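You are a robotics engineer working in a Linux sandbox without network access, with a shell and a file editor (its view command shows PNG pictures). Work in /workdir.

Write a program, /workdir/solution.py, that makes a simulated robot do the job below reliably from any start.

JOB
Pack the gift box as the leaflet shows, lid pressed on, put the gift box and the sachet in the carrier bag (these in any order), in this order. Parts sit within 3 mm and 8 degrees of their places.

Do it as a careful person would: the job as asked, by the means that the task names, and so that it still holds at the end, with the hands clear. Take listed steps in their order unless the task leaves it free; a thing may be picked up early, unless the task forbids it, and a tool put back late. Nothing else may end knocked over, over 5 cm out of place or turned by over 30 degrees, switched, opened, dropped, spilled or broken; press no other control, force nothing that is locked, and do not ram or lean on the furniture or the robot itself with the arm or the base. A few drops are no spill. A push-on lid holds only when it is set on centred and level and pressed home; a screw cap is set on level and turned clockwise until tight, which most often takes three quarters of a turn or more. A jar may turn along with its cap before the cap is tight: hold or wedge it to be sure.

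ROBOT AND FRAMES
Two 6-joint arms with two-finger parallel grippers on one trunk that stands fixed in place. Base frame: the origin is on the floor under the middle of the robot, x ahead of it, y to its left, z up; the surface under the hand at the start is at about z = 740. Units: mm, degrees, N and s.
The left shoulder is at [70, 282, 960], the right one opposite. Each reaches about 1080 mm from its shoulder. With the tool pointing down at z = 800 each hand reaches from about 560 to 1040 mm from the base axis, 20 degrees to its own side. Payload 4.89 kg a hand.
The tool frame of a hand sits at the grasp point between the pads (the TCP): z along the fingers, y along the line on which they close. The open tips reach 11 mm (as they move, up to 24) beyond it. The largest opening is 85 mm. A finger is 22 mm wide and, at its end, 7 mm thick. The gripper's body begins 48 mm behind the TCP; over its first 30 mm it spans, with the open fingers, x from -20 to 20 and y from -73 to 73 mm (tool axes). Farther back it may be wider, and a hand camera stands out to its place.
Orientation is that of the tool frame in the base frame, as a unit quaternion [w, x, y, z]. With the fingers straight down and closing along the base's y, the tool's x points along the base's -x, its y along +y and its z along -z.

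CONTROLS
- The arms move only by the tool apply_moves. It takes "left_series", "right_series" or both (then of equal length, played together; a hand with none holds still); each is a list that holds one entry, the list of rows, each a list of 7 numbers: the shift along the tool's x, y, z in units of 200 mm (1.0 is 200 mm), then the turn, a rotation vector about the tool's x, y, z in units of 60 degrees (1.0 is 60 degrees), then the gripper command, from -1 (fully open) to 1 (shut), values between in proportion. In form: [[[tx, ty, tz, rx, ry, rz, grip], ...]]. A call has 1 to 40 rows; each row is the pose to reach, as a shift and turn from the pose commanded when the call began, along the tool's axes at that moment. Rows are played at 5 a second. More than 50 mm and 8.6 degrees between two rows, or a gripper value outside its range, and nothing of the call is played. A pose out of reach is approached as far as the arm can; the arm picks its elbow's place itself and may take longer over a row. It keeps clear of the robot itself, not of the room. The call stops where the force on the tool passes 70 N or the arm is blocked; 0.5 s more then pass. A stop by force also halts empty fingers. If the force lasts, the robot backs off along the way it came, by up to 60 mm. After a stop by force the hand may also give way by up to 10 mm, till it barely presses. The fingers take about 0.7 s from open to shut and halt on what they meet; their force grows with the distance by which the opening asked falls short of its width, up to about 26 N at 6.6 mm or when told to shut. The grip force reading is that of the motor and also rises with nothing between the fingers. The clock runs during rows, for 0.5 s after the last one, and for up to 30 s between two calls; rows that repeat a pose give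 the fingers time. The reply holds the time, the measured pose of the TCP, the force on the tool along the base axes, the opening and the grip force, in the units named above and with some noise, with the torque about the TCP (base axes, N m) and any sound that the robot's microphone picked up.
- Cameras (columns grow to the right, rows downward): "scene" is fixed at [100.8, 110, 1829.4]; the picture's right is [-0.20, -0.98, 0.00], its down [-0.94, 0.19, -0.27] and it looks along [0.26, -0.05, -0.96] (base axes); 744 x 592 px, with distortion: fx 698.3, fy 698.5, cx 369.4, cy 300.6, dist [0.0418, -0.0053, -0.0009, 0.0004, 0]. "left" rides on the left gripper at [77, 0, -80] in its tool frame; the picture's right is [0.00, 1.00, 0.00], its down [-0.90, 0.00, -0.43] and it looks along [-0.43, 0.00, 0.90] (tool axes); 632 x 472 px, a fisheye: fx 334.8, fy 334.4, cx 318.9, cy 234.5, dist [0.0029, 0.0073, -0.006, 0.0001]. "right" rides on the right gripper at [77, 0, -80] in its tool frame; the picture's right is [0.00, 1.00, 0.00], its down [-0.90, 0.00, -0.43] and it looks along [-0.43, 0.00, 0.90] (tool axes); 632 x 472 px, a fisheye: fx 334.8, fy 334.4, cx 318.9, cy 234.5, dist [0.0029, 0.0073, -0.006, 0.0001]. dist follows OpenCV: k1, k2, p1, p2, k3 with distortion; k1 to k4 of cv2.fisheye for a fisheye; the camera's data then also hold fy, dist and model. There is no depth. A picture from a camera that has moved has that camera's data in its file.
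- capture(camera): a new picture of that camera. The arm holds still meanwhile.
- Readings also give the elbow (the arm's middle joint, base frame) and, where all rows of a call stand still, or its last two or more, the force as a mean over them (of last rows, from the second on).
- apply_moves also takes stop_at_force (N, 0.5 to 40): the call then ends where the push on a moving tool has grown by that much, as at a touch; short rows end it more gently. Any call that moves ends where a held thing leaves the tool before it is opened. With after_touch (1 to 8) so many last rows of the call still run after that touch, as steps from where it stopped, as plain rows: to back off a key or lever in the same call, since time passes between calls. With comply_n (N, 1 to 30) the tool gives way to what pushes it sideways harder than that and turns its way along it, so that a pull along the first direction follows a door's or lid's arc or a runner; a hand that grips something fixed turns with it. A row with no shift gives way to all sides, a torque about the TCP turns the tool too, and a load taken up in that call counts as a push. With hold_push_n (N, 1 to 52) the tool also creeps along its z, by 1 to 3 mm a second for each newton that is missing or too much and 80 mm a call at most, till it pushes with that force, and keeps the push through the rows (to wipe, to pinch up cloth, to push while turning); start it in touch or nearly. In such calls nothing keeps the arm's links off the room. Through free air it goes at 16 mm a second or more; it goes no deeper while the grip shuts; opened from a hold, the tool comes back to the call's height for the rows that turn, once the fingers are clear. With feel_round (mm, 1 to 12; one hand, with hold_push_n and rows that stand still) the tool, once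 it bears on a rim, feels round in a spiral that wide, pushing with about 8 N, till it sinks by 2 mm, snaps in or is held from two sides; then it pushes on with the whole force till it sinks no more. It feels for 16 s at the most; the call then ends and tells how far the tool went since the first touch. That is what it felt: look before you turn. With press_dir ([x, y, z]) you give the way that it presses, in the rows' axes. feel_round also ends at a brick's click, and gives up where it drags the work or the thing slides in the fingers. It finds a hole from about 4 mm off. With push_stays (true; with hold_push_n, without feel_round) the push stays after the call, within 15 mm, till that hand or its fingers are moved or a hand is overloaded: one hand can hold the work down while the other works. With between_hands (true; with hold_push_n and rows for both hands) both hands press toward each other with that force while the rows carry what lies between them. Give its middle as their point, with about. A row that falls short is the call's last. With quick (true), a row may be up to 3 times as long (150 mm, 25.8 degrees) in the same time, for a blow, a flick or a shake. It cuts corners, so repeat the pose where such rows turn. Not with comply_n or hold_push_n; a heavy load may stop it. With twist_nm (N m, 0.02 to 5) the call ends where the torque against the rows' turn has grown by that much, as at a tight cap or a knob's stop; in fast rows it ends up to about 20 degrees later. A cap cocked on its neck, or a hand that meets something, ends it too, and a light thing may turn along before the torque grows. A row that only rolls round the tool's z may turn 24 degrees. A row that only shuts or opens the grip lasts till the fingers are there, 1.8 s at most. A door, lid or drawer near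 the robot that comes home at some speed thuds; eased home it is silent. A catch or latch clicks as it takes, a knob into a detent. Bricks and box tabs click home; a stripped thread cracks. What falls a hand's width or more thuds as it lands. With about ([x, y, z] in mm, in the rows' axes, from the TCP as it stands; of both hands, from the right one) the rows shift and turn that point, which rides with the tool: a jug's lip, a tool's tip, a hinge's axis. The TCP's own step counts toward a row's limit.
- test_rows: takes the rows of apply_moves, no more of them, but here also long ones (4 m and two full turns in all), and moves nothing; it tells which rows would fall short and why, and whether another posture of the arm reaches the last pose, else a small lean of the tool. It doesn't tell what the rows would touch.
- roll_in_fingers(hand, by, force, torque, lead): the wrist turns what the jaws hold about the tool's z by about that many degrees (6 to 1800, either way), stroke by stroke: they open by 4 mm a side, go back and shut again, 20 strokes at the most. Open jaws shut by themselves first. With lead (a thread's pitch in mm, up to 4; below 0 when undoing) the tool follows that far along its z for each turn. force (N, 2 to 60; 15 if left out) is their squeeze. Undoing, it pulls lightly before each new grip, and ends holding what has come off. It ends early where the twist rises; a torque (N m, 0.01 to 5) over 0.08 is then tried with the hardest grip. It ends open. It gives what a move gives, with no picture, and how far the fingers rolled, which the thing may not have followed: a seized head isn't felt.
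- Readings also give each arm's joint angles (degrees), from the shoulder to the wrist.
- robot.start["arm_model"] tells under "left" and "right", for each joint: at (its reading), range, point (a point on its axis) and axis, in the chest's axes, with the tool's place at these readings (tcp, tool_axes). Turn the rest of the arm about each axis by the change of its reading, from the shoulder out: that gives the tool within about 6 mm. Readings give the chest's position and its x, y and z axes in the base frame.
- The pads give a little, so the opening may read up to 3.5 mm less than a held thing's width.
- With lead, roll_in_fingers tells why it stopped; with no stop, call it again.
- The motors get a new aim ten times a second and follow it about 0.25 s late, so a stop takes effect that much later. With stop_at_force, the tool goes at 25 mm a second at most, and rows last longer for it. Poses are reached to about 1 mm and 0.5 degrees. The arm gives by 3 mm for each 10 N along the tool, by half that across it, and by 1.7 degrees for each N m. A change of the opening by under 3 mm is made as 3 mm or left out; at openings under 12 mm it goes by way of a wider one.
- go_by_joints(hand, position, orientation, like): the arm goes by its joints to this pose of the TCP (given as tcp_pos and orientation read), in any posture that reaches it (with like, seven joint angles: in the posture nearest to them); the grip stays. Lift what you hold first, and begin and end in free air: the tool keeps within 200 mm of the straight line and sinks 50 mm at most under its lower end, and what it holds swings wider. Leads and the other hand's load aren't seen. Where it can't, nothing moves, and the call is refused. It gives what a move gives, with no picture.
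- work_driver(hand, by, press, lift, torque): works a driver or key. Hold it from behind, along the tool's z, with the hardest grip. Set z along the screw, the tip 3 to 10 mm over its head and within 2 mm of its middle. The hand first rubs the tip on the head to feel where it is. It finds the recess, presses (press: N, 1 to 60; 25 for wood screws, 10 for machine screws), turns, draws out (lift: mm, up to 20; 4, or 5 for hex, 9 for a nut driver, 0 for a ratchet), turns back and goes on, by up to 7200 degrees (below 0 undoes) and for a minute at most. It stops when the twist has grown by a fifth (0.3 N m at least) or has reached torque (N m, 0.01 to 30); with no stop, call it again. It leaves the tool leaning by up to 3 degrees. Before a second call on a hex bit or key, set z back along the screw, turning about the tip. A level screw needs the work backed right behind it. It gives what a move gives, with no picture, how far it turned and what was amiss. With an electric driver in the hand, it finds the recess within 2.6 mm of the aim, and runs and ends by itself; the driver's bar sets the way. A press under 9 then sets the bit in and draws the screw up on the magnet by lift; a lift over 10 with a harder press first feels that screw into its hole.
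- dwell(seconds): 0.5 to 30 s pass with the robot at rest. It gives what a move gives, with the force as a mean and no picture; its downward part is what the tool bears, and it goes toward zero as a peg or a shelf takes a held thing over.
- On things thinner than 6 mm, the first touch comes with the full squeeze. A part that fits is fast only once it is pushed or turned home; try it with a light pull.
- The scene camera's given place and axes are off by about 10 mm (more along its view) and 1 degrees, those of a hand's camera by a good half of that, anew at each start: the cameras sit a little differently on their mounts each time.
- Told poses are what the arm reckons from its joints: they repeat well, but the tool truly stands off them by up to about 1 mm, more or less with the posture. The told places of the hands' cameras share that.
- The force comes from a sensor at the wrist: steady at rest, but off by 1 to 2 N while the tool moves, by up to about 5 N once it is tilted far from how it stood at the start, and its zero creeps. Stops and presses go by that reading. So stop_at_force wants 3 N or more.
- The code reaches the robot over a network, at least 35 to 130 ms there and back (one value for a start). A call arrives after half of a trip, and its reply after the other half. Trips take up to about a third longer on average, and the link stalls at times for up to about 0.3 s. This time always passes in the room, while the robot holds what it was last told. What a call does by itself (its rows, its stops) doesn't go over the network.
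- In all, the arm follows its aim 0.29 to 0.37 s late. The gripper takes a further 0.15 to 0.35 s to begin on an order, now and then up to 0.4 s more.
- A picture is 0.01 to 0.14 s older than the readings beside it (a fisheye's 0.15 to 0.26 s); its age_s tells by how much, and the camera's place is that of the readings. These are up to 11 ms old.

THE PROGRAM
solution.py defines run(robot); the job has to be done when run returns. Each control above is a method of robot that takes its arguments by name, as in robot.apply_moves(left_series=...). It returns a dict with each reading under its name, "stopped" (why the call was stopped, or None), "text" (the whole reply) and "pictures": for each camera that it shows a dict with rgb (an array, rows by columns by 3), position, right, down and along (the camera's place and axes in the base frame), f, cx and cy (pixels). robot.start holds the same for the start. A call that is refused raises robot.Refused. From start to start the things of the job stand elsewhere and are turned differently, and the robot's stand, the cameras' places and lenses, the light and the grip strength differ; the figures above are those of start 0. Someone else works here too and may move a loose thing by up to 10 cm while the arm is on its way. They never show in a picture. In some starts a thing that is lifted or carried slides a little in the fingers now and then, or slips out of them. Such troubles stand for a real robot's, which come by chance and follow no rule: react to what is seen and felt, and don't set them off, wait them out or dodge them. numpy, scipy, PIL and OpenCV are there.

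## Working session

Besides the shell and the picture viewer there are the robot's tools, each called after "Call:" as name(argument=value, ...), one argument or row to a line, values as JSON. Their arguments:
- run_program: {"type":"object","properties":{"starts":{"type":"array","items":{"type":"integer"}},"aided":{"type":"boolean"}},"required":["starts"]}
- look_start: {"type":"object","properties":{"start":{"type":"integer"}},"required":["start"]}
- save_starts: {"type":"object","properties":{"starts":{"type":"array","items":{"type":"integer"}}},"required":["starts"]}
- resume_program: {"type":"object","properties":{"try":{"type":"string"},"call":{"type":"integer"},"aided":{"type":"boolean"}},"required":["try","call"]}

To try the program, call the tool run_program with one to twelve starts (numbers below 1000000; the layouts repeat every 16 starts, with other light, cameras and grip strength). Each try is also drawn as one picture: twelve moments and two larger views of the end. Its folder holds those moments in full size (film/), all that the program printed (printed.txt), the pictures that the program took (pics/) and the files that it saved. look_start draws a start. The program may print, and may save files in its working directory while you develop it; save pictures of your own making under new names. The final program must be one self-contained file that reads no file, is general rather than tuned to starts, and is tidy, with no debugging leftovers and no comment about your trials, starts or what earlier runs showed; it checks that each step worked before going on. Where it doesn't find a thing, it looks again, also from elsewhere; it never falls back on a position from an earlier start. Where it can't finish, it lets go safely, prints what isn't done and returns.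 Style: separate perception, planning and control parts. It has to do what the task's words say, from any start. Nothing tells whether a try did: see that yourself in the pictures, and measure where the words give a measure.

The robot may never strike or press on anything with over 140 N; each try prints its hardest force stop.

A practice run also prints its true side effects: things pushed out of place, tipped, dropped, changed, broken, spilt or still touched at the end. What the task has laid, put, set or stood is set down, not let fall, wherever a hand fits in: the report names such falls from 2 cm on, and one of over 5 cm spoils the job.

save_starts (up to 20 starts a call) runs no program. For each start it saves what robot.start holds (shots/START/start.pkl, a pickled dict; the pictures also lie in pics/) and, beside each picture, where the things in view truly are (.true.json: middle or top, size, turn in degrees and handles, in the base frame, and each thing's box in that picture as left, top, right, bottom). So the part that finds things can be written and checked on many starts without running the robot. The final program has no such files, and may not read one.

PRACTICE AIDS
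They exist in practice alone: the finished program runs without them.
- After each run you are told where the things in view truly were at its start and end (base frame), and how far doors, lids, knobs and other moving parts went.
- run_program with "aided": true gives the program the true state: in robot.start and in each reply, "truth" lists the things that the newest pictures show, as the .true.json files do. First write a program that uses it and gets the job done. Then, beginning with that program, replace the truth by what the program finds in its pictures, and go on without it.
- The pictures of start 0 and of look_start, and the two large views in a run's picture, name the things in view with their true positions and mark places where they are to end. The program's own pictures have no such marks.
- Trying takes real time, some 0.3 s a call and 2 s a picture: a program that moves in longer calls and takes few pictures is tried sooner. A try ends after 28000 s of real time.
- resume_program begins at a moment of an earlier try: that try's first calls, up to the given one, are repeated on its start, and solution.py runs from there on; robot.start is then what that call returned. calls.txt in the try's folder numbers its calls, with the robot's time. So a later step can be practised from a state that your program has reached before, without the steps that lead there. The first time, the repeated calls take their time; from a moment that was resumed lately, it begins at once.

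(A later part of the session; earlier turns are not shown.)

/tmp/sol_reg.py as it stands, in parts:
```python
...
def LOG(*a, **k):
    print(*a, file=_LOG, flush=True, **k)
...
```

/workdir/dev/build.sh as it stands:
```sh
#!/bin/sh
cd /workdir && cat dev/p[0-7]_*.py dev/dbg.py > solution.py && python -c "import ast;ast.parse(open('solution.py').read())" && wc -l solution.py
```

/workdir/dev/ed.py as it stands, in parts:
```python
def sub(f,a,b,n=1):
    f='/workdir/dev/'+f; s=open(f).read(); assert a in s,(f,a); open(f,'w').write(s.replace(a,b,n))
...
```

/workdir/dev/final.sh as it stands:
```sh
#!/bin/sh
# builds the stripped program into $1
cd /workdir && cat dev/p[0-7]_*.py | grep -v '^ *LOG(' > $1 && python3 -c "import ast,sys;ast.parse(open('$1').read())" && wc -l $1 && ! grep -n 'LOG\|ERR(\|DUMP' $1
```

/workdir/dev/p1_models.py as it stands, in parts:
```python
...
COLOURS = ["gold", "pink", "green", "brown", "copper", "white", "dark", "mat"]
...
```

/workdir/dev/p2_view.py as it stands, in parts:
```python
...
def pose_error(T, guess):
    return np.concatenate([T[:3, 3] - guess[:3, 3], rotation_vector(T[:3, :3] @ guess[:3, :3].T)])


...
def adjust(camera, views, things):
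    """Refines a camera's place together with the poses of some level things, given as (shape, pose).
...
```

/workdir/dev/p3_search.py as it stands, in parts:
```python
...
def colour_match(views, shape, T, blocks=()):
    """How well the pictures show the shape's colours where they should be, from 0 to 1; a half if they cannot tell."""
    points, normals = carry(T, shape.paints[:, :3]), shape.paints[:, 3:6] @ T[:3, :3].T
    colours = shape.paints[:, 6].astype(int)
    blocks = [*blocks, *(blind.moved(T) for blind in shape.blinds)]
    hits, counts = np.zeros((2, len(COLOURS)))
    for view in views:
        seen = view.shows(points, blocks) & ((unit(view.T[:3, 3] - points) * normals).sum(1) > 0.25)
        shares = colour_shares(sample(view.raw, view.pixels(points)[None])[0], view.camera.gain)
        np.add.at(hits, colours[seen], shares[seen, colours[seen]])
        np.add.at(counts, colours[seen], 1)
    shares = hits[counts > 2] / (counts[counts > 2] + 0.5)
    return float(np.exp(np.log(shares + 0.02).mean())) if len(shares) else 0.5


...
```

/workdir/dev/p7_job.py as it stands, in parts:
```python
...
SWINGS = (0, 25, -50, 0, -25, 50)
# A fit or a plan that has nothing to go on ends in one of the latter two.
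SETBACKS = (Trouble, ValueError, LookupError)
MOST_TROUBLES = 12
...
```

```bash
cd /workdir && cat runs/040_start332/log.txt | head -60; grep -h "mat fixture" runs/040_*/log.txt; cat dev/dbg.py; cat dev/p2_view.py
```

```text
===== find the things 0 
#1 t6.1 left  [270.7, 689.8, 1079.9] F [0.5, -1.5, -0.2] w 85.3 0.0  
#2 t9.3 right  [310.0, -330.0, 1070.2] F [-0.5, 0.7, 0.2] w 85.3 0.1  
#4 t14.7 left  [359.5, 330.3, 1000.2] F [-0.5, 0.0, -0.9] w 85.3 0.1  
#5 capture left
#7 t16.6 left  [359.0, 189.7, 999.8] F [-0.6, 0.3, -0.6] w 85.3 0.0  
#8 capture left
#10 t18.6 left  [361.0, 49.9, 999.9] F [-0.4, 1.1, -0.7] w 85.3 0.0  
#11 capture left
#13 t20.8 left  [360.0, -89.6, 999.8] F [-0.3, 1.0, -0.9] w 85.3 0.0  
#14 capture left
proposals 6
proposals 6
box refit 4 [np.float64(0.95), np.float64(0.93)] 193 col 1.00 moved [ 1.27  0.14 -2.27] err [ 0.1 -0.2  0. ] tilt 0.0
proposals 49
insert refit 4 [np.float64(0.82), np.float64(0.81)] 930 col 0.94 moved [ 0.19 -0.4  -1.03] err [-0.6  0.4  0. ] tilt 0.0
#16 t36.3 left  [431.6, -59.1, 915.5] F [-0.9, -0.5, -0.9] w 85.3 0.1  
#17 t39.0 left  [441.6, -52.9, 902.3] F [0.3, -0.3, 0.1] w 85.3 0.1  
#18 capture left
#20 t44.2 left  [531.2, -23.5, 868.7] F [-0.3, -0.3, -0.8] w 85.3 0.1  
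#21 capture left
#23 t47.6 left  [430.4, -123.4, 913.4] F [0.4, -0.4, -0.8] w 85.3 0.1  
#24 capture left
#26 t52.2 left  [517.7, -85.0, 860.7] F [-0.5, -0.8, -0.3] w 85.3 0.0  
#27 capture left
calibration starts 1 support 0.88
  again [ 0.02 -0.06  0.05 -0.01 -0.   -0.01] support 0.33
calibrated left [0. 0. 0. 0. 0. 0.] [0.] [0.96 0.97 1.08] None
TROUBLE the pictures of the box and the insert do not agree w027.pkl 
===== find the things 1 recover
#28 t55.3 left {'stop_at_force': 8} [517.0, -79.6, 891.7] F [0.1, -0.2, -0.2] M [0.0, -0.02, 0.0] w 85.3 0.1  
===== find the things 1 
#29 t64.0 left  [281.6, 585.6, 1077.6] F [-0.1, -0.5, -0.6] w 85.3 0.0  
#30 t66.0 left  [269.5, 690.4, 1080.3] F [-1.0, -0.4, -0.4] w 85.3 0.0  
#31 t67.2 right  [309.9, -330.0, 1069.8] F [-0.1, 0.0, 0.0] w 85.3 0.1  
#33 t72.0 left  [359.7, 329.7, 1025.3] F [-0.5, 0.7, -1.0] w 85.3 0.1  
#34 capture left
#36 t73.9 left  [361.0, 190.2, 1025.4] F [-0.6, 1.2, -0.3] w 85.3 0.0  
#37 capture left
#39 t75.9 left  [359.8, 49.8, 1024.3] F [-1.4, 1.4, -0.5] w 85.3 0.0  
#40 capture left
#42 t78.1 left  [359.5, -90.1, 1025.8] F [-0.4, 0.8, -0.8] w 85.3 0.0  
#43 capture left
proposals 4
proposals 6
box refit 4 [np.float64(0.91), np.float64(0.89)] 316 col 0.99 moved [ 1.2  -0.18 -1.93] err [-0.8 -1.5  0.1] tilt 0.0
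proposals 38
insert refit 4 [np.float64(0.89), np.float64(0.89)] 1057 col 0.98 moved [-0.23  0.27  0.79] err [-1.  -0.3 -0.1] tilt 0.0
#45 t92.6 left  [438.0, -55.5, 907.9] F [-0.4, 0.0, -0.5] w 85.3 0.0  
#46 t94.5 left  [441.3, -54.1, 902.8] F [-0.4, -0.9, -0.3] w 85.3 0.0  
#47 capture left
#49 t99.7 left  [530.7, -24.6, 869.5] F [-0.1, -0.5, -1.3] w 85.3 0.0  
#50 capture left
#52 t103.1 left  [430.6, -124.3, 914.2] F [1.3, -0.7, -1.1] w 85.3 0.0  
#53 capture left
#55 t107.7 left  [516.7, -86.4, 860.0] F [0.8, -0.3, 0.1] w 85.3 0.0  
#56 capture left
calibration starts 1 support 0.83
  again [-0.01 -0.12  0.13 -0.02  0.   -0.01] support 0.83
calibrated left [ 1.24  1.89 -1.1   0.31  0.   -0.16] [0.] [0.95 0.95 1.07] [array([ 0.6,  0.4, -0.5]), array([ 0.7, -0. , -0.1])]
mat fixture 0.65 [365.67  58.93 743.15] -90.08979155931158 [-0.3  0.9 -7.8]
mat fixture 0.59 [416.47  58.89 743.68] -90.0703054710315 [ 0.5  0.9 -7.3]
mat fixture 0.72 [466.43  42.17 743.4 ] -89.85866843167602 [-0.6  0.2 -7.6]
mat fixture 0.59 [397.    51.45 743.35] -92.96024113686651 [-0.   1.4 -7.6]
mat fixture 0.80 [462.92  94.55 743.35] -92.21805397841423 [-0.1 -0.5 -7.6]
mat fixture 0.67 [466.51  49.8  743.2 ] -88.28605629134546 [-0.5 -0.2 -7.8]
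mat fixture 0.78 [460.02 134.37 743.43] -88.11577965241105 [ 1.   0.4 -7.6]
mat fixture 0.68 [359.25 153.47 743.16] -91.16146425480666 [ 0.2  0.5 -7.8]
mat fixture 0.81 [464.15 101.61 743.57] -91.01566058542068 [ 0.2  0.6 -7.4]
mat fixture 0.66 [365.23  58.41 743.19] -90.01022239318455 [-0.8  0.4 -7.8]
mat fixture 0.50 [455.89   9.09 743.23] -92.40007906778014 [-0.1  1.1 -7.8]
mat fixture 0.53 [415.4   58.31 743.35] -90.18747232273287 [-0.6  0.3 -7.7]

# ---- development hooks ----
import pickle as _pk, time as _tm
np.set_printoptions(precision=2, suppress=True, linewidth=170)
_LOG = open('log.txt', 'w'); _N = [0, 0]; _T0 = _tm.time()
_TRUE = {}
_NAMES = {'gift box': 'box', 'black box insert': 'insert', 'mini face cream pot': 'face cream', 'mini clay mask pot': 'clay mask', 'mini night cream pot': 'night cream', 'pink guest soap': 'soap', 'small thank-you tag': 'tag', 'gold box lid': 'lid', 'sachet': 'sachet', 'carrier bag': 'bag', 'gift kit board': 'mat', 'gift box leaflet': 'leaflet'}
def LOG(*a, **k):
    print(*a, file=_LOG, flush=True, **k)
def ERR(name, T):
    return (T[:3, 3] - _TRUE[name]['centre']).round(1) if name in _TRUE else T[:3, 3].round(1)
def DUMP(job):
    s = job.skills; f = 'w%03d.pkl' % _N[0]
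    _pk.dump(dict(poses=job.world.poses, packed=job.world.packed, side_wall=job.world.side_wall, side=s.hand.side, T=s.hand.T, opening=s.hand.opening, load=s.load and (s.load.name, s.load.T)), open(f, 'wb'))
    return f
_IN = [0.0]
class _Spy:
    def __init__(s, r): s.r = r; s.start = r.start; s.Refused = r.Refused; s.last = dict(r.start)
    def __getattr__(s, name):
        def call(**kw):
            _N[0] += 1
            t0 = _tm.time()
            rep = getattr(s.r, name)(**kw)
            _IN[0] += _tm.time() - t0
            for t in rep.get('truth') or []:
                n = _NAMES.get(t['name'], t['name'])
                if n in _TRUE and np.linalg.norm(np.subtract(t['centre'], _TRUE[n]['centre'])) > 3 and t['centre'][2] < 800 and _TRUE[n]['centre'][2] < 800: LOG('TRUTH', n, _TRUE[n]['centre'], '->', t['centre'], t.get('tilt'))
                _TRUE[n] = t
            if name == 'capture':
                c = kw['camera']; p = dict(rep['pictures'][c]); rgb = np.asarray(p.pop('rgb'))
                p['png'] = cv2.imencode('.png', rgb)[1]
                _pk.dump({'pic': p, 'opening': s.last.get(c + '_opening'), 'side': c, 'tcp': s.last.get(c + '_tcp_pos'), 'truth': rep.get('truth')}, open('v%03d.pkl' % _N[0], 'wb'))
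                LOG('#%d' % _N[0], 'capture', c)
            elif name == 'test_rows':
                if 'every row' not in rep['text']: LOG('#%d' % _N[0], 'test', rep['text'][:200])
            else:
                s.last.update(rep)
                h = 'left' if 'left_series' in kw or kw.get('hand') == 'left' else 'right'
                extra = [l for l in rep['text'].split('\n') if not l.startswith(('left', 'right', 'chest', 'clock')) or 'short' in l]
                LOG('#%d' % _N[0], 't%.1f' % rep['clock'], h, {k: v for k, v in kw.items() if 'series' not in k} or '', rep[h + '_tcp_pos'], 'F', rep[h + '_ft_force'], *(['M', rep[h + '_ft_torque']] if len(kw) > 1 else []), 'w', rep[h + '_opening'], rep[h + '_gripper_force'], rep['stopped'] or '', extra or '')
            return rep
        return call
_run = run
def run(robot):
    try: _run(_Spy(robot))
    finally: LOG('real', round(_tm.time() - _T0), 'in calls', round(_IN[0]), 'cpu', round(_tm.process_time()), 'calls', _N[0])

# ======================================================================================
# Perception
# ======================================================================================

@dataclass
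class Camera:
    """What is learnt about a hand's camera: where it truly sits, and its colour cast."""
    correction: np.ndarray = field(default_factory=lambda: np.eye(4))
    gain: np.ndarray = field(default_factory=lambda: np.ones(3))
    margin: float = 8.0


class View:
    """One picture of a hand's fisheye camera, with the hand and what it holds."""

    def __init__(self, picture, camera, tcp, opening):
        self.camera = camera
        self.raw = cv2.GaussianBlur(np.asarray(picture["rgb"], np.float32), (0, 0), 0.7)
        axes = np.column_stack([picture["right"], picture["down"], picture["along"]])
        # Placed from the TCP as read, so that what the hand sees and where it goes share one frame.
        self.tool = pose(tcp, Rotation.from_matrix(axes).as_matrix() @ CAMERA_MOUNT[:3, :3].T)
        self.told = self.tool @ CAMERA_MOUNT
        self.focal = np.array([picture["f"], picture.get("fy", picture["f"])])
        self.centre = np.array([picture["cx"], picture["cy"]])
        self.lens = np.array(picture["dist"][:4])
        self.hand = [part.moved(self.tool) for part in finger_blocks(opening)[:10] + PALM[:1]]
        self.load = []

    @property
    def T(self):
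        return self.told @ self.camera.correction

    def _bend(self, t2):
        k = self.lens
        return 1 + t2 * (k[0] + t2 * (k[1] + t2 * (k[2] + t2 * k[3])))

    def pixels(self, points):
        T = self.T
        q = (points - T[:3, 3]) @ T[:3, :3]
        r = np.hypot(q[..., 0], q[..., 1]) + 1e-9
        t = np.arctan2(r, q[..., 2])
        return q[..., :2] * (t * self._bend(np.minimum(t, 1.3) ** 2) / r)[..., None] * self.focal + self.centre

    def rays(self, pixels):
        m = (np.asarray(pixels, float) - self.centre) / self.focal
        d = np.linalg.norm(m, axis=-1) + 1e-9
        t = d
        for _ in range(4):
            t = d / self._bend(t * t)
        return np.concatenate([m * (np.sin(t) / d)[..., None], np.cos(t)[..., None]], -1) @ self.T[:3, :3].T

    def slopes(self, points):
        """Pixels of points and their change for each mm along the base axes (n x 2 x 3)."""
        uv = self.pixels(points[:, None] + np.vstack([np.zeros(3), 0.01 * np.eye(3)]))
        return uv[:, 0], (uv[:, 1:] - uv[:, :1]).transpose(0, 2, 1) / 0.01

    def framed(self, uv, border=3):
        height, width = self.raw.shape[:2]
        inside = ((uv > border) & (uv < (width - 1 - border, height - 1 - border))).all(axis=-1)
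        return inside & (np.linalg.norm((uv - self.centre) / self.focal, axis=-1) < 1.04)

    def shows(self, points, blocks=()):
        """Which points are in the picture and hidden neither by the hand nor by the blocks."""
        return self.framed(self.pixels(points)) & (self.free_way(points - self.T[:3, 3], blocks) >= 1)

    def free_way(self, ways, blocks):
        """After how many of its lengths each way from the camera meets the hand or a block."""
        eye = self.T[:3, 3]
        return np.min([part.entry(eye, ways, self.camera.margin) for part in self.hand + self.load]
                      + [part.entry(eye, ways, 1.0) for part in blocks], axis=0)


def sample(image, uv):
    """Bilinear look-up at pixel places given as rows x columns x 2."""
    uv = uv.astype(np.float32)
    return cv2.remap(image, uv[..., 0], uv[..., 1], cv2.INTER_LINEAR, borderMode=cv2.BORDER_REPLICATE)


# ---- Fitting a shape's edges to pictures ---------------------------------------------

@dataclass
class Edges:
    """Model points in view, and how far along their normals the picture's edges lie from them."""
    index: np.ndarray
    points: np.ndarray
    gradient: np.ndarray
    offset: np.ndarray
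    weight: np.ndarray
    expected: np.ndarray


def find_edges(view, shape, T, reach, blocks=()):
    at, direction, face1, face2, out, key = np.split(shape.edges[:, :18], 6, axis=1)
    to_eye = unit(carry(inverse(T), view.T[:3, 3]) - at)
    facing1, facing2 = (to_eye * face1).sum(1), (to_eye * face2).sum(1)
    outline = (facing1 > 0) != (facing2 > 0)
    marked = (shape.edges[:, 18] == MARK) & (facing1 > 0.2)
    crease = (shape.edges[:, 18] == CORNER) & (np.minimum(facing1, facing2) > 0.15)
    index = np.flatnonzero(outline | marked | crease)
    index = index[view.shows(carry(T, at[index]), [*blocks, *(blind.moved(T) for blind in shape.blinds)])]
    if not len(index):
        return Edges(index, np.zeros((0, 3)), np.zeros((0, 3)), *np.zeros((3, 0)))
    points = carry(T, at[index])
    uv, slopes = view.slopes(points)
    along = unit(np.einsum("nij,nj->ni", slopes, direction[index] @ T[:3, :3].T))
    normal = along[:, ::-1] * (1, -1)
    outward = np.einsum("nij,nj->ni", slopes, out[index] @ T[:3, :3].T)
    normal *= np.where((normal * outward).sum(1) < 0, -1, 1)[:, None]

    steps = np.arange(-np.ceil(reach) - 3, np.ceil(reach) + 3.5)
    line = uv[:, None] + steps[:, None] * normal[:, None]
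    profile = sum(sample(view.raw, line + side * along[:, None]) for side in (-1.2, 0, 1.2)) / 3 * view.camera.gain
    strength = np.linalg.norm(profile[:, 2:] - profile[:, :-2], axis=2)
    key = key[index] * ~crease[index, None]
    fall = np.einsum("nsc,nc->ns", profile[:, :-4] - profile[:, 4:], key)
    gate = np.where(key.any(axis=1)[:, None], np.clip(fall / 8, 0, 1), 1)
    before, here, after = strength[:, :-2], strength[:, 1:-1], strength[:, 2:]
    quality = np.where((here >= before) & (here > after), gate * here / (here + 12), 0)
    best = np.argmax(quality * np.exp(-0.5 * (steps[2:-2] / reach) ** 2), axis=1)
    rows = np.arange(len(index))
    a, b, c = before[rows, best], here[rows, best], after[rows, best]
    offset = steps[2:-2][best] + np.clip(0.5 * (a - c) / (a - 2 * b + c - 1e-6), -0.5, 0.5)
    expected = np.where(crease[index], 0.3, 1.0)
    weight = expected * np.clip((quality[rows, best] - 0.2) / 0.35, 0, 1)
    return Edges(index, points, np.einsum("ni,nij->nj", normal, slopes), offset, weight, expected)


def pose_slopes(edges, about):
    """How the edges' offsets change with a shift and a turn about a point, in base axes."""
    return np.hstack([edges.gradient, np.radians(np.cross(edges.points - about, edges.gradient))])


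def robust_weights(edges, left_over, reach):
    return edges.weight / (1 + (left_over / max(0.5, 0.3 * reach)) ** 2) ** 2 / EDGE_NOISE ** 2


def nudged(T, step):
    return pose(T[:3, 3] + step[:3], twist(step)[:3, :3] @ T[:3, :3])


def pose_error(T, guess):
    return np.concatenate([T[:3, 3] - guess[:3, 3], rotation_vector(T[:3, :3] @ guess[:3, :3].T)])


EDGE_NOISE = 1.5


@dataclass
class Fit:
    """A pose, the share of the edges in view that the pictures bear out, and how many points are in view."""
    T: np.ndarray
    support: float
    count: int

    def beats(self, other):
        """Whether it is clearly the better fit, and not just because less of it is in view."""
        return self.support > other.support + 0.15 and self.support * self.count > other.support * other.count


def fit_shape(views, shape, guess, slack, reaches=(6, 4, 2.5, 1.5), blocks=(), axes=np.eye(3), start=None):
    """The pose near the guess that lays the shape's edges on those of the pictures.

    slack gives the guess's uncertainty: shifts along and turns about the given axes.
    """
    frame = np.kron(np.eye(2), axes)
    prior = frame @ np.diag(1 / np.square(slack)) @ frame.T
    T = (guess if start is None else start).copy()
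    for reach in reaches:
        found = [find_edges(view, shape, T, reach, blocks) for view in views]
        edges = Edges(*(np.concatenate([getattr(e, name) for e in found]) for name in Edges.__annotations__))
        slopes, error, step = pose_slopes(edges, T[:3, 3]), pose_error(T, guess), np.zeros(6)
        for width in (2 * reach, reach, reach):
            weighted = slopes.T * robust_weights(edges, edges.offset - slopes @ step, width)
            normal = weighted @ slopes + prior
            step = np.linalg.solve(normal, weighted @ edges.offset - prior @ error)
        T = nudged(T, step)
    hits = sum(agreeing(e, e.offset - pose_slopes(e, T[:3, 3]) @ step, 0.5 * (len(views) > 1)) for e in found)
    return Fit(T, hits / (edges.expected.sum() + 3), len(edges.index))


def best_of(fits):
    return max(fits, key=lambda fit: fit.support, default=None)


def fit_around(views, shape, T, blocks):
    """The best fit some way off a pose; a long thing looks much the same when shifted along itself or turned round."""
    long = shape.size[0] > 100
    flips = (0, 180) if long and len(shape.symmetries) == 1 else (0,)
    shifts = itertools.product(range(-60, 61, 10) if long else (0,), (0, -20, 20) if shape.size[1] > 100 else (0,))
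    starts = [T @ turn(Z, flip) @ shift(x, y) for (x, y), flip in itertools.product(shifts, flips)]
    slack = [8, 8, 0.5, 0.5, 0.5, 10]
    return best_of(fit_shape(views, shape, start, slack, (20, 12, 6, 3, 1.5), blocks) for start in starts)


def agreeing(edges, left_over, play=0.0):
    """How many edges of one view lie where they should, when the view may be off by some play."""
    if play:
        weighted = edges.gradient.T * robust_weights(edges, left_over, 5)
        normal = weighted @ edges.gradient + np.eye(3) / play ** 2
        left_over = left_over - edges.gradient @ np.linalg.solve(normal, weighted @ left_over)
    return float((edges.weight * np.exp(-0.5 * (left_over / 0.9) ** 2)).sum())


def adjust(camera, views, things):
    """Refines a camera's place together with the poses of some level things, given as (shape, pose).

    Returns the things' poses and the support of the view that fits worst.
    """
    poses = [T for _, T in things]
    size = 6 + 6 * len(things)
    prior = np.diag(1 / np.square([5, 5, 12, 0.6, 0.6, 0.6] + [30, 30, 0.3, 0.1, 0.1, 10] * len(things)))
    for reach in (14, 10, 7, 5, 3, 2, 1.5, 1.5):
        rows = []
        for view, (k, (shape, _)) in itertools.product(views, enumerate(things)):
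            edges = find_edges(view, shape, poses[k], reach)
            slopes = np.zeros((len(edges.index), size))
            slopes[:, :6] = -pose_slopes(edges, view.T[:3, 3]) @ np.kron(np.eye(2), view.T[:3, :3])
            slopes[:, 6 + 6 * k:12 + 6 * k] = pose_slopes(edges, poses[k][:3, 3])
            rows.append((edges, slopes))
        error = np.concatenate([pose_error(camera.correction, np.eye(4))]
                               + [pose_error(T, guess) for T, (_, guess) in zip(poses, things)])
        step = np.zeros(size)
        for width in (2 * reach, reach, reach):
            normal, right = prior.copy(), -prior @ error
            for edges, slopes in rows:
                weighted = slopes.T * robust_weights(edges, edges.offset - slopes @ step, width)
                normal, right = normal + weighted @ slopes, right + weighted @ edges.offset
            step = np.linalg.solve(normal, right)
        camera.correction = camera.correction @ twist(step[:6])
        poses = [nudged(T, step[6 + 6 * k:12 + 6 * k]) for k, T in enumerate(poses)]
    hits = [(agreeing(edges, edges.offset - slopes @ step, 0.5), edges.expected.sum()) for edges, slopes in rows]
    hits = np.reshape(hits, (len(views), -1, 2)).sum(axis=1)
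    return poses, min((hit / expected for hit, expected in hits if expected > 100), default=0.0)


def calibrate(camera, views, things, found_in):
    """Finds where a camera truly sits on its hand; returns the things' refined poses, or None.

    Things that were found in some of this camera's views share its error.
    """
    def drifted(T, offset):
        error = np.mean([view.told[:3, :3] @ offset for view in found_in], axis=0)
        ray = np.mean([T[:3, 3] - view.told[:3, 3] for view in found_in], axis=0)
        return shift(*(error - ray * error[2] / ray[2])) @ T

    starts = itertools.product((0, -6, 6, -12, 12), (0, -6, 6, -12, 12), (0, -12, 12, -24, 24))
    results = []
    for offset in sorted(starts, key=lambda offset: np.linalg.norm(np.divide(offset, (1, 1, 2.2))))[:70]:
        camera.correction = shift(*offset)
        guesses = [(shape, drifted(T, offset) if found_in else T) for shape, T in things]
        results.append((*adjust(camera, [*found_in, *views], guesses), camera.correction))
        if results[-1][1] > 0.72:
            break
    poses, support, camera.correction = max(results, key=lambda result: result[1])
    LOG("calibration starts", len(results), "support %.2f" % support)
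    for _ in range(5):
        before = camera.correction
        poses, support = adjust(camera, [*found_in, *views], [(shape, T) for (shape, _), T in zip(things, poses)])
        LOG("  again", pose_error(camera.correction, before), "support %.2f" % support)
        if apart(camera.correction, before)[0] < 0.3:
            break
    if support > 0.55:
        return poses
    camera.correction = np.eye(4)
    return None
```

```bash
cd /workdir && python3 - <<'E'
exec(open('/workdir/dev/ed.py').read())
sub('dev/p3_search.py','''    hits, counts = np.zeros((2, len(COLOURS)))
    for view in views:
''','''    hits, counts = np.zeros((2, len(COLOURS)))
    for view in views if len(points) else []:
''')
sub('dev/p7_job.py','''# A fit or a plan that has nothing to go on ends in one of the latter two.
SETBACKS = (Trouble, ValueError, LookupError)''','''# A fit or a plan that has nothing to go on ends in one of the latter three.
SETBACKS = (Trouble, ValueError, LookupError, cv2.error)''')
sub('dev/p2_view.py','''        poses, support = adjust(camera, [*found_in, *views], [(shape, T) for (shape, _), T in zip(things, poses)])
        LOG("  again", pose_error(camera.correction, before), "support %.2f" % support)
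''','''        poses, renewed = adjust(camera, [*found_in, *views], [(shape, T) for (shape, _), T in zip(things, poses)])
        support = max(support, renewed)
        LOG("  again", pose_error(camera.correction, before), "support %.2f" % renewed)
''')
E
cat dev/ed.py; sh dev/build.sh; grep -n "paints" dev/p1_models.py | head -20
```

```text
def sub(f,a,b,n=1):
    f='/workdir/dev/'+f; s=open(f).read(); assert a in s,(f,a); open(f,'w').write(s.replace(a,b,n))
def between(f,a,b,new):
    f='/workdir/dev/'+f; s=open(f).read(); i=s.index(a); j=s.index(b,i+1) if b else len(s); open(f,'w').write(s[:i]+new+s[j:])
2503 solution.py
66:        self.edges, self.paints, self.corners = np.zeros((0, 19)), np.zeros((0, 7)), np.zeros((0, 3))
102:        self.paints = np.vstack([self.paints, np.hstack(rows)])
221:        for row in SHAPES[name].paints[SHAPES[name].paints[:, 5] > 0.9]:Traceback (most recent call last):
  File "<stdin>", line 2, in <module>
  File "<string>", line 2, in sub
FileNotFoundError: [Errno 2] No such file or directory: '/workdir/dev/dev/p3_search.py'
```

```bash
cd /workdir && python3 - <<'E'
exec(open('/workdir/dev/ed.py').read())
sub('p3_search.py','''    hits, counts = np.zeros((2, len(COLOURS)))
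    for view in views:
''','''    hits, counts = np.zeros((2, len(COLOURS)))
    for view in views if len(points) else []:
''')
sub('p7_job.py','''# A fit or a plan that has nothing to go on ends in one of the latter two.
SETBACKS = (Trouble, ValueError, LookupError)''','''# A fit or a plan that has nothing to go on ends in one of the latter three.
SETBACKS = (Trouble, ValueError, LookupError, cv2.error)''')
sub('p2_view.py','''        poses, support = adjust(camera, [*found_in, *views], [(shape, T) for (shape, _), T in zip(things, poses)])
        LOG("  again", pose_error(camera.correction, before), "support %.2f" % support)
''','''        poses, renewed = adjust(camera, [*found_in, *views], [(shape, T) for (shape, _), T in zip(things, poses)])
        support = max(support, renewed)
        LOG("  again", pose_error(camera.correction, before), "support %.2f" % renewed)
''')
E
sh dev/build.sh; python3 -m pyflakes solution.py 2>/dev/null | head; grep -n "def evenly" -A8 solution.py; diff <(sh dev/final.sh /tmp/v2.py >/dev/null; cat /tmp/v2.py) dev/final_v1.py | head -300
```

```text
2504 solution.py
1278:def evenly(start, end, step):
1279-    """Poses on a straight line at a steady pace of some mm a row."""
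1280-    between, degrees = orientation_path(start, end)
1281-    count = int(np.ceil(max(apart(start, end)[0] / step, degrees / 3, 1)))
1282-    return [pose(start[:3, 3] + s * (end - start)[:3, 3], between(s)) for s in np.arange(1, count + 1) / count]
1283-
1284-
1285-def path_through(side, stops, step):
1286-    """Poses from stop to stop; the wrist goes the way round that its joint allows."""
215d214
< MAT_KEY = np.array([-1.0, 0.8, 0.0])
445c444
<     shape.loop(rectangle(520, 260, 3), MAT_KEY, 10.0)
---
>     shape.loop(rectangle(520, 260, 3), DARK_KEY, 10.0)
743,744c742
<         poses, renewed = adjust(camera, [*found_in, *views], [(shape, T) for (shape, _), T in zip(things, poses)])
<         support = max(support, renewed)
---
>         poses, support = adjust(camera, [*found_in, *views], [(shape, T) for (shape, _), T in zip(things, poses)])
879c877
<     for view in views if len(points) else []:
---
>     for view in views:
959,962c957,959
<     """The colours that a view from above shows in the bag, and where the hand leaves them in sight."""
<     level = carry(T, np.stack(np.meshgrid(np.arange(-108, 109, 4.0), np.arange(-52, 53, 4.0), -25.0), -1)[:, :, 0])
<     colours = np.log(cv2.GaussianBlur(sample(view.raw, view.pixels(level)), (0, 0), 1.0) + 10)
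<     return colours, ndimage.minimum_filter(view.shows(level), 5)
---
>     """The colours that a view from above shows in the bag."""
>     level = np.stack(np.meshgrid(np.arange(-108, 109, 4.0), np.arange(-52, 53, 4.0), -25.0), -1)[:, :, 0]
>     return np.log(cv2.GaussianBlur(sample(view.raw, view.pixels(carry(T, level))), (0, 0), 1.0) + 10)
965,971c962,964
< def differs(inside, before):
<     """Whether the inside of the bag has changed by more than the exposure or a slight shift explains."""
<     seen = inside[1] & before[1]
<     colours = inside[0] - np.median((inside[0] - before[0])[seen], axis=0)
<     low, high = (extreme(before[0], (3, 3, 1)) for extreme in (ndimage.minimum_filter, ndimage.maximum_filter))
<     change = np.maximum(low - colours, colours - high).max(axis=-1)[seen]
<     return (change > 0.45).mean() > 0.01
---
> def differs(colours, before):
>     change = np.abs(colours - before - np.median(colours - before, axis=(0, 1))).max(axis=-1)
>     return (change > 0.25).mean() > 0.05
1159,1162c1152,1155
<         shape, slack, blocks = SHAPES[name], [30, 30, 0.5, 0.1, 0.1, 3], self.blocks(but=[name])
<         fits = [fit_shape(views, shape, T, slack, (25, 14, 7, 3), blocks) for T in starts]
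<         fit = max(fits, key=lambda fit: merit(fit, views, shape, blocks))
<         fit = fit_shape(views, shape, fit.T, slack, (5, 3, 2, 1.5), blocks)
---
>         slack = [30, 30, 0.5, 0.1, 0.1, 3]
>         blocks = self.blocks(but=[name])
>         fit = best_of(fit_shape(views, SHAPES[name], T, slack, (25, 14, 7, 3), blocks) for T in starts)
>         fit = fit_shape(views, SHAPES[name], fit.T, slack, (5, 3, 2, 1.5), blocks)
1266,1272d1258
< def evenly(start, end, step):
<     """Poses on a straight line at a steady pace of some mm a row."""
<     between, degrees = orientation_path(start, end)
<     count = int(np.ceil(max(apart(start, end)[0] / step, degrees / 3, 1)))
<     return [pose(start[:3, 3] + s * (end - start)[:3, 3], between(s)) for s in np.arange(1, count + 1) / count]
< 
< 
1544,1545c1530,1531
<         worth = np.minimum(room, 70) - 0.1 * np.linalg.norm(grid[:, :2] - (450, 0), axis=1)
<         worth[np.minimum(room, world.on_mat(skins).min(axis=1)) < 10] = -np.inf
---
>         merit = np.minimum(room, 70) - 0.1 * np.linalg.norm(grid[:, :2] - (450, 0), axis=1)
>         merit[np.minimum(room, world.on_mat(skins).min(axis=1)) < 10] = -np.inf
1547,1549c1533,1535
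<         while len(places) < 3 and np.isfinite(worth.max()):
<             places.append(shift(*grid[worth.argmax()]) @ T)
<             worth[np.linalg.norm(grid - grid[worth.argmax()], axis=1) < 70] = -np.inf
---
>         while len(places) < 3 and np.isfinite(merit.max()):
>             places.append(shift(*grid[merit.argmax()]) @ T)
>             merit[np.linalg.norm(grid - grid[merit.argmax()], axis=1) < 70] = -np.inf
1579,1580c1565
<             useful = [key for key in goal() if key in start or not key[1].blind] if start else []
<             return np.sqrt(len(start)) + np.sqrt(len(useful))
---
>             return np.sqrt(len(start)) + np.sqrt(sum(key in start or not key[1].blind for key in goal())) if start else 0
1615c1600
<         def worth(way):
---
>         def merit(way):
1620c1605
<         ways = sorted((50 * turn(Z, longest + bearing)[:3, 0] for bearing in range(0, 360, step)), key=worth)[::-1]
---
>         ways = sorted((50 * turn(Z, longest + bearing)[:3, 0] for bearing in range(0, 360, step)), key=merit)[::-1]
1729c1714
<     def feel(self, T, force, step=2.0, via=()):
---
>     def feel(self, T, force, step=2.0):
1731,1732c1716,1719
<         stops = [self.T, *via, T]
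<         line = [row for start, end in zip(stops, stops[1:]) for row in evenly(start, end, step)]
---
>         start = self.T
>         between, degrees = orientation_path(start, T)
>         count = int(np.ceil(max(apart(start, T)[0] / step, degrees / 3, 1)))
>         line = [pose(start[:3, 3] + s * (T - start)[:3, 3], between(s)) for s in np.arange(1, count + 1) / count]
1736,1740d1722
<     def burden(self):
<         """The weight that the hand bears at rest."""
<         self._stand(4)
<         return -float(self.readings[self.side + "_ft_force"][2])
< 
1785,1786c1767
< # Heights of the TCP over the bag: where caught handles would hang slack, where they would lift the bag, and above them.
< HANDLES_SLACK, HANDLES_TAUT, CLEAR_OF_BAG = 870.0, 930.0, 1010.0
---
> CLEAR_OF_BAG = 1010.0
1847,1848c1828
<         """Rises between the handles; empty fingers shut, so as not to catch them."""
<         hand = self.hand
---
>         """Rises straight up between the handles; empty fingers shut, so as not to catch them."""
1850,1864c1830,1831
<             hand.fingers(0)
<             if hand.T[2, 3] < HANDLES_TAUT:
<                 self.shed_handles()
<         hand.glide(at_height(hand.T, CLEAR_OF_BAG), 15)
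< 
<     def shed_handles(self):
<         """Rises a little; while the bag is felt to hang on the hand, sets it down and sways to one side."""
<         hand = self.hand
<         slack, free = at_height(hand.T, HANDLES_SLACK), hand.burden()
<         for sway in (-35, 35, -35, 35):
<             hand.glide(at_height(hand.T, HANDLES_TAUT), 15)
<             if hand.burden() < free + 1.2:
<                 return
<             hand.glide(at_height(hand.T, HANDLES_SLACK), 10)
<             hand.glide(slack @ shift(y=sway), 8)
---
>             self.hand.fingers(0)
>         self.hand.glide(at_height(self.hand.T, CLEAR_OF_BAG), 15)
2038,2039c2005,2006
< # A fit or a plan that has nothing to go on ends in one of the latter three.
< SETBACKS = (Trouble, ValueError, LookupError, cv2.error)
---
> # A fit or a plan that has nothing to go on ends in one of the latter two.
> SETBACKS = (Trouble, ValueError, LookupError)
2166,2167d2132
<         if not views:
<             raise Trouble("there is no room to look at the bag")
2237c2202
<             self.look_into_bag()
---
>             self.check_fall_into_bag()
2240a2206,2213
>     def check_fall_into_bag(self):
>         """A thing that slipped over the bag is in it if the bag now looks different inside."""
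>         world = self.world
>         for name in self.missing():
>             if name in world.last_seen and world.over_bag(world.last_seen[name][:3, 3]):
>                 if differs(self.find_bag(), self.bag_inside):
>                     self.bagged[name] = inverse(world.poses["bag"]) @ world.last_seen[name]
> 
2386c2359,2361
<         self.lower_into_bag(name, inverse(world.poses["bag"]) @ transfer.end)
---
>         place = inverse(world.poses["bag"]) @ transfer.end
>         self.lower_into_bag(name, place)
>         self.bagged[name] = inverse(world.poses["bag"]) @ skills.hand.T @ skills.load.T
2389,2400d2363
<         self.look_into_bag()
<         if name not in self.bagged:
<             raise Trouble(f"the {name} is not seen in the bag")
< 
<     def look_into_bag(self):
<         """A thing that left the hand over the bag is in it if the bag now looks different inside."""
<         world = self.world
<         for name in self.missing():
<             if name in world.last_seen and world.over_bag(world.last_seen[name][:3, 3]):
<                 place = inverse(world.poses["bag"]) @ world.last_seen[name]
<                 if differs(self.find_bag(), self.bag_inside):
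<                     self.bagged[name] = place
2403,2406c2366
<         """Checks that the bag is still there and lowers the load by feel; the sachet goes where the box leaves room.
< 
<         The soft rim would fold in unfelt, so the load enters far from the bag's end and nears it only inside.
<         """
---
>         """Checks that the bag is still there and lowers the load by feel; the sachet goes where the box leaves room."""
2418c2378
<         entry, inside, spots = 0.0, SLIDE + 5, [(place[0, 3], SLIDE)]
---
>         spots = [(place[0, 3], SLIDE)]
2420c2380
<             box, box_height = float(np.clip(self.bagged["box"][0, 3], -21, 21)), SHAPES["shut box"].size[2]
---
>             box = float(np.clip(self.bagged["box"][0, 3], -21, 21))
2422,2423c2382
<             entry, inside, spots = 0.8 * gap, inside + box_height, [(gap, SLIDE + 8), (0.8 * gap, SLIDE + box_height)]
<         skills.travel(aim(entry, ABOVE_BAG))
---
>             spots = [(gap, SLIDE + 8), (0.8 * gap, SLIDE + SHAPES["shut box"].size[2])]
2425c2384,2387
<             short = hand.feel(aim(x, -6), 3.5, 4, via=[aim(entry, inside), aim(x, inside)]) - 6
---
>             skills.travel(aim(x, ABOVE_BAG))
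>             skills.measure_load(skills.look())
>             hand.glide(aim(x, ABOVE_BAG))
>             short = hand.feel(aim(x, -6), 3.5, 4) - 6
2429c2391
<             hand.glide(at_height(hand.T, aim(x, ABOVE_BAG)[2, 3]), 10)
---
>             hand.glide(aim(x, ABOVE_BAG), 10)
```

Call:
run_program(
  starts=[315,317,324],
  aided=true,
)

```text
start 315: the program ran to its end; ended at 927 s after 472 calls; force stops 0; side effects: none; picture: runs/041_start315/film.png
truly, at the start (base frame, mm): gift box middle [454.0, -8.0, 755.0], turned -83.0 degrees; black box insert middle [361.0, -32.0, 758.0], turned -90.0 degrees; mini face cream pot middle [345.0, 283.0, 766.0], turned 138.0 degrees; mini clay mask pot middle [235.0, 330.0, 763.0], turned 0.0 degrees; mini night cream pot middle [533.0, 301.0, 757.0], turned -99.0 degrees; pink guest soap middle [218.0, 114.0, 760.0], turned -71.0 degrees; small thank-you tag middle [356.0, 113.0, 766.0], turned -90.0 degrees; gold box lid middle [231.0, -47.0, 766.0], turned 77.0 degrees; carrier bag middle [381.0, -372.0, 802.0]; sachet middle [460.0, 203.0, 794.0], turned 83.0 degrees; gift box leaflet middle [619.0, -104.0, 873.0], turned -90.0 degrees
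truly, at the end (base frame, mm): gift box middle [382.0, -391.0, 749.0], turned -89.0 degrees; black box insert middle [382.0, -391.0, 756.0], turned -89.0 degrees; mini face cream pot middle [381.0, -325.0, 764.0], turned 158.0 degrees; mini clay mask pot middle [382.0, -367.0, 764.0], turned 3.0 degrees; mini night cream pot middle [382.0, -409.0, 764.0], turned -83.0 degrees; gold box lid middle [382.0, -392.0, 771.0], turned 91.0 degrees; carrier bag middle [384.0, -372.0, 802.0]; sachet middle [384.0, -277.0, 788.0], turned 0.0 degrees
truly, parts that move: white carton right bottom flap turns from 90 (shut) to 0 (open) degrees: -0 at the start, -0 to -0 on the way, -0 at the end; white carton right wall turns from 90 (shut) to 0 (open) degrees: 2 at the start, 2 to 2 on the way, 2 at the end; white carton back bottom flap turns from 90 (shut) to 0 (open) degrees: 0 at the start, 0 to 0 on the way, 0 at the end; white carton back wall turns from 90 (shut) to 0 (open) degrees: 178 at the start, 178 to 178 on the way, 178 at the end; white carton right top flap turns from 90 (shut) to 0 (open) degrees: -0 at the start, -0 to -0 on the way, -0 at the end
Trying to find the things: the pictures of the box and the insert do not agree.
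The job is done.

start 317: the program ran to its end; ended at 734 s after 404 calls; force stops 0; side effects: none; picture: runs/041_start317/film.png
truly, at the start (base frame, mm): gift box middle [491.0, -32.0, 755.0], turned -90.0 degrees; black box insert middle [411.0, -32.0, 758.0], turned -90.0 degrees; mini face cream pot middle [270.0, 132.0, 763.0], turned -169.0 degrees; mini clay mask pot middle [417.0, 225.0, 766.0], turned 1.0 degrees; mini night cream pot middle [298.0, 308.0, 766.0], turned -118.0 degrees; pink guest soap middle [458.0, 337.0, 760.0], turned 57.0 degrees; small thank-you tag middle [406.0, 113.0, 766.0], turned -90.0 degrees; gold box lid middle [309.0, -85.0, 767.0], turned -85.0 degrees; carrier bag middle [431.0, -372.0, 802.0]; sachet middle [545.0, 255.0, 794.0], turned -88.0 degrees; lip balm leaflet middle [639.0, 25.0, 1480.0], turned -90.0 degrees
truly, at the end (base frame, mm): gift box middle [432.0, -390.0, 749.0], turned -89.0 degrees; black box insert middle [432.0, -389.0, 756.0], turned -89.0 degrees; mini face cream pot middle [432.0, -324.0, 764.0], turned -101.0 degrees; mini clay mask pot middle [432.0, -366.0, 764.0], turned 8.0 degrees; mini night cream pot middle [433.0, -408.0, 764.0], turned -145.0 degrees; pink guest soap middle [432.0, -443.0, 764.0], turned 91.0 degrees; small thank-you tag middle [433.0, -466.0, 764.0], turned -179.0 degrees; gold box lid middle [432.0, -390.0, 770.0], turned -89.0 degrees; carrier bag middle [435.0, -372.0, 802.0]; sachet middle [435.0, -275.0, 788.0], turned -180.0 degrees; red tape gun middle [440.0, 677.0, 769.0], turned 10.0 degrees
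truly, parts that move: white carton right bottom flap turns from 90 (shut) to 0 (open) degrees: -0 at the start, -0 to -0 on the way, -0 at the end; white carton back bottom flap turns from 90 (shut) to 0 (open) degrees: 0 at the start, 0 to 0 on the way, 0 at the end; white carton right wall turns from 90 (shut) to 0 (open) degrees: 2 at the start, 2 to 2 on the way, 2 at the end; white carton back wall turns from 90 (shut) to 0 (open) degrees: 178 at the start, 178 to 178 on the way, 178 at the end
The job is done.

start 324: the program ran to its end; ended at 733 s after 398 calls; force stops 0; side effects: none; picture: runs/041_start324/film.png
truly, at the start (base frame, mm): gift box middle [542.0, -48.0, 755.0], turned -90.0 degrees; black box insert middle [457.0, -72.0, 758.0], turned 82.0 degrees; mini face cream pot middle [323.0, 246.0, 763.0], turned 156.0 degrees; mini clay mask pot middle [554.0, 89.0, 766.0], turned 160.0 degrees; mini night cream pot middle [484.0, 159.0, 766.0], turned -98.0 degrees; pink guest soap middle [475.0, 44.0, 766.0], turned 117.0 degrees; small thank-you tag middle [457.0, 97.0, 766.0], turned -90.0 degrees; gold box lid middle [336.0, -126.0, 766.0], turned 82.0 degrees; carrier bag middle [481.0, -372.0, 802.0]; sachet middle [512.0, 254.0, 794.0], turned 148.0 degrees
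truly, at the end (base frame, mm): gift box middle [482.0, -391.0, 749.0], turned -90.0 degrees; gold box lid middle [482.0, -391.0, 771.0], turned 90.0 degrees; carrier bag middle [482.0, -372.0, 802.0]; sachet middle [483.0, -276.0, 788.0], turned 180.0 degrees; red tape gun middle [490.0, 677.0, 769.0], turned 10.0 degrees
truly, parts that move: white carton right bottom flap turns from 90 (shut) to 0 (open) degrees: -0 at the start, -0 to -0 on the way, -0 at the end; white carton back bottom flap turns from 90 (shut) to 0 (open) degrees: 0 at the start, 0 to 0 on the way, 0 at the end; white carton right wall turns from 90 (shut) to 0 (open) degrees: 2 at the start, 2 to 2 on the way, 2 at the end
The job is done.
```

```bash
cd /workdir; grep -n "bag change\|HOOKED\|mat fixture\|CRASH\|BAG short\|TROUBLE\|^real\|calibrat\|again" runs/041_*/log.txt | cut -c1-200
```

```text
runs/041_start315/log.txt:28:calibration starts 70 support 0.36
runs/041_start315/log.txt:29:  again [ 0.    0.02 -0.01  0.    0.   -0.  ] support 0.36
runs/041_start315/log.txt:30:calibrated left [0. 0. 0. 0. 0. 0.] [0.] [1.23 1.24 1.33] None
runs/041_start315/log.txt:31:TROUBLE the pictures of the box and the insert do not agree w030.pkl 
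runs/041_start315/log.txt:61:calibration starts 1 support 0.86
runs/041_start315/log.txt:62:  again [ 0.03 -0.01  0.08  0.   -0.   -0.01] support 0.86
runs/041_start315/log.txt:63:calibrated left [-0.28  0.58 10.9   0.04 -0.43  0.29] [0.] [1.22 1.23 1.33] [array([-0.3,  0. , -0.1]), array([-0. , -0.3, -0.5])]
runs/041_start315/log.txt:64:mat fixture 0.66 [365.76  58.31 743.25] -90.02242076323307 [-0.2  0.3 -7.8]
runs/041_start315/log.txt:111:calibration starts 1 support 0.95
runs/041_start315/log.txt:112:  again [ 0.    0.05 -0.01  0.01 -0.    0.  ] support 0.95
runs/041_start315/log.txt:113:calibrated right [ 3.66  7.47  5.05 -0.05 -0.06  0.01] [0.] [1.31 1.29 1.42] [array([-0.4,  0.1,  0.1]), array([-0.3, -0. , -0.2])]
runs/041_start315/log.txt:571:box BAG short 0.1
runs/041_start315/log.txt:588:bag change 0.195 seen 0.80
runs/041_start315/log.txt:625:sachet BAG short -0.3
runs/041_start315/log.txt:641:bag change 0.100 seen 0.80
runs/041_start315/log.txt:643:real 1237 in calls 1091 cpu 145 calls 472
runs/041_start317/log.txt:28:calibration starts 1 support 0.92
runs/041_start317/log.txt:29:  again [-0.    0.04 -0.04  0.    0.    0.  ] support 0.92
runs/041_start317/log.txt:30:calibrated left [-0.41  7.32 -5.69 -0.22  0.13 -0.71] [0.] [1.11 1.12 1.29] [array([0.4, 0.4, 0.1]), array([0.6, 0. , 0.1])]
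runs/041_start317/log.txt:31:mat fixture 0.60 [416.59  58.82 743.59] -90.02901438166538 [ 0.6  0.8 -7.4]
runs/041_start317/log.txt:78:calibration starts 1 support 0.94
runs/041_start317/log.txt:79:  again [-0.   -0.    0.08  0.01  0.   -0.02] support 0.94
runs/041_start317/log.txt:80:calibrated right [-4.71  4.01 -3.89  0.04  0.14  0.01] [0.] [1.33 1.26 1.35] [array([ 0.9,  0.3, -0.1]), array([ 1. ,  0.2, -0.4])]
runs/041_start317/log.txt:464:box BAG short -0.4
runs/041_start317/log.txt:481:bag change 0.197 seen 0.83
runs/041_start317/log.txt:518:sachet BAG short -0.3
runs/041_start317/log.txt:534:bag change 0.050 seen 0.83
runs/041_start317/log.txt:536:real 1000 in calls 918 cpu 81 calls 404
runs/041_start324/log.txt:30:calibration starts 1 support 0.91
runs/041_start324/log.txt:31:  again [-0.01  0.03 -0.02  0.    0.    0.  ] support 0.91
runs/041_start324/log.txt:32:calibrated left [-2.07  3.82 -1.72  0.25 -0.27 -0.69] [0.] [0.99 1.05 1.18] [array([-0.3, -0.8,  0.1]), array([-0.3, -0.4,  0. ])]
runs/041_start324/log.txt:33:mat fixture 0.73 [466.52  42.34 743.19] -89.89067950567483 [-0.5  0.3 -7.8]
runs/041_start324/log.txt:81:calibration starts 1 support 0.91
runs/041_start324/log.txt:82:  again [-0.    0.08 -0.09  0.01 -0.    0.03] support 0.91
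runs/041_start324/log.txt:83:calibrated right [3.32 2.29 2.87 0.49 0.47 0.14] [0.] [1.28 1.38 1.57] [array([-0.1, -0.7,  0.3]), array([-0.1, -0.1,  0.1])]
runs/041_start324/log.txt:466:box BAG short 0.9
runs/041_start324/log.txt:483:bag change 0.216 seen 0.87
runs/041_start324/log.txt:518:sachet BAG short -0.4
runs/041_start324/log.txt:534:bag change 0.037 seen 0.86
runs/041_start324/log.txt:536:real 1016 in calls 929 cpu 85 calls 398
```

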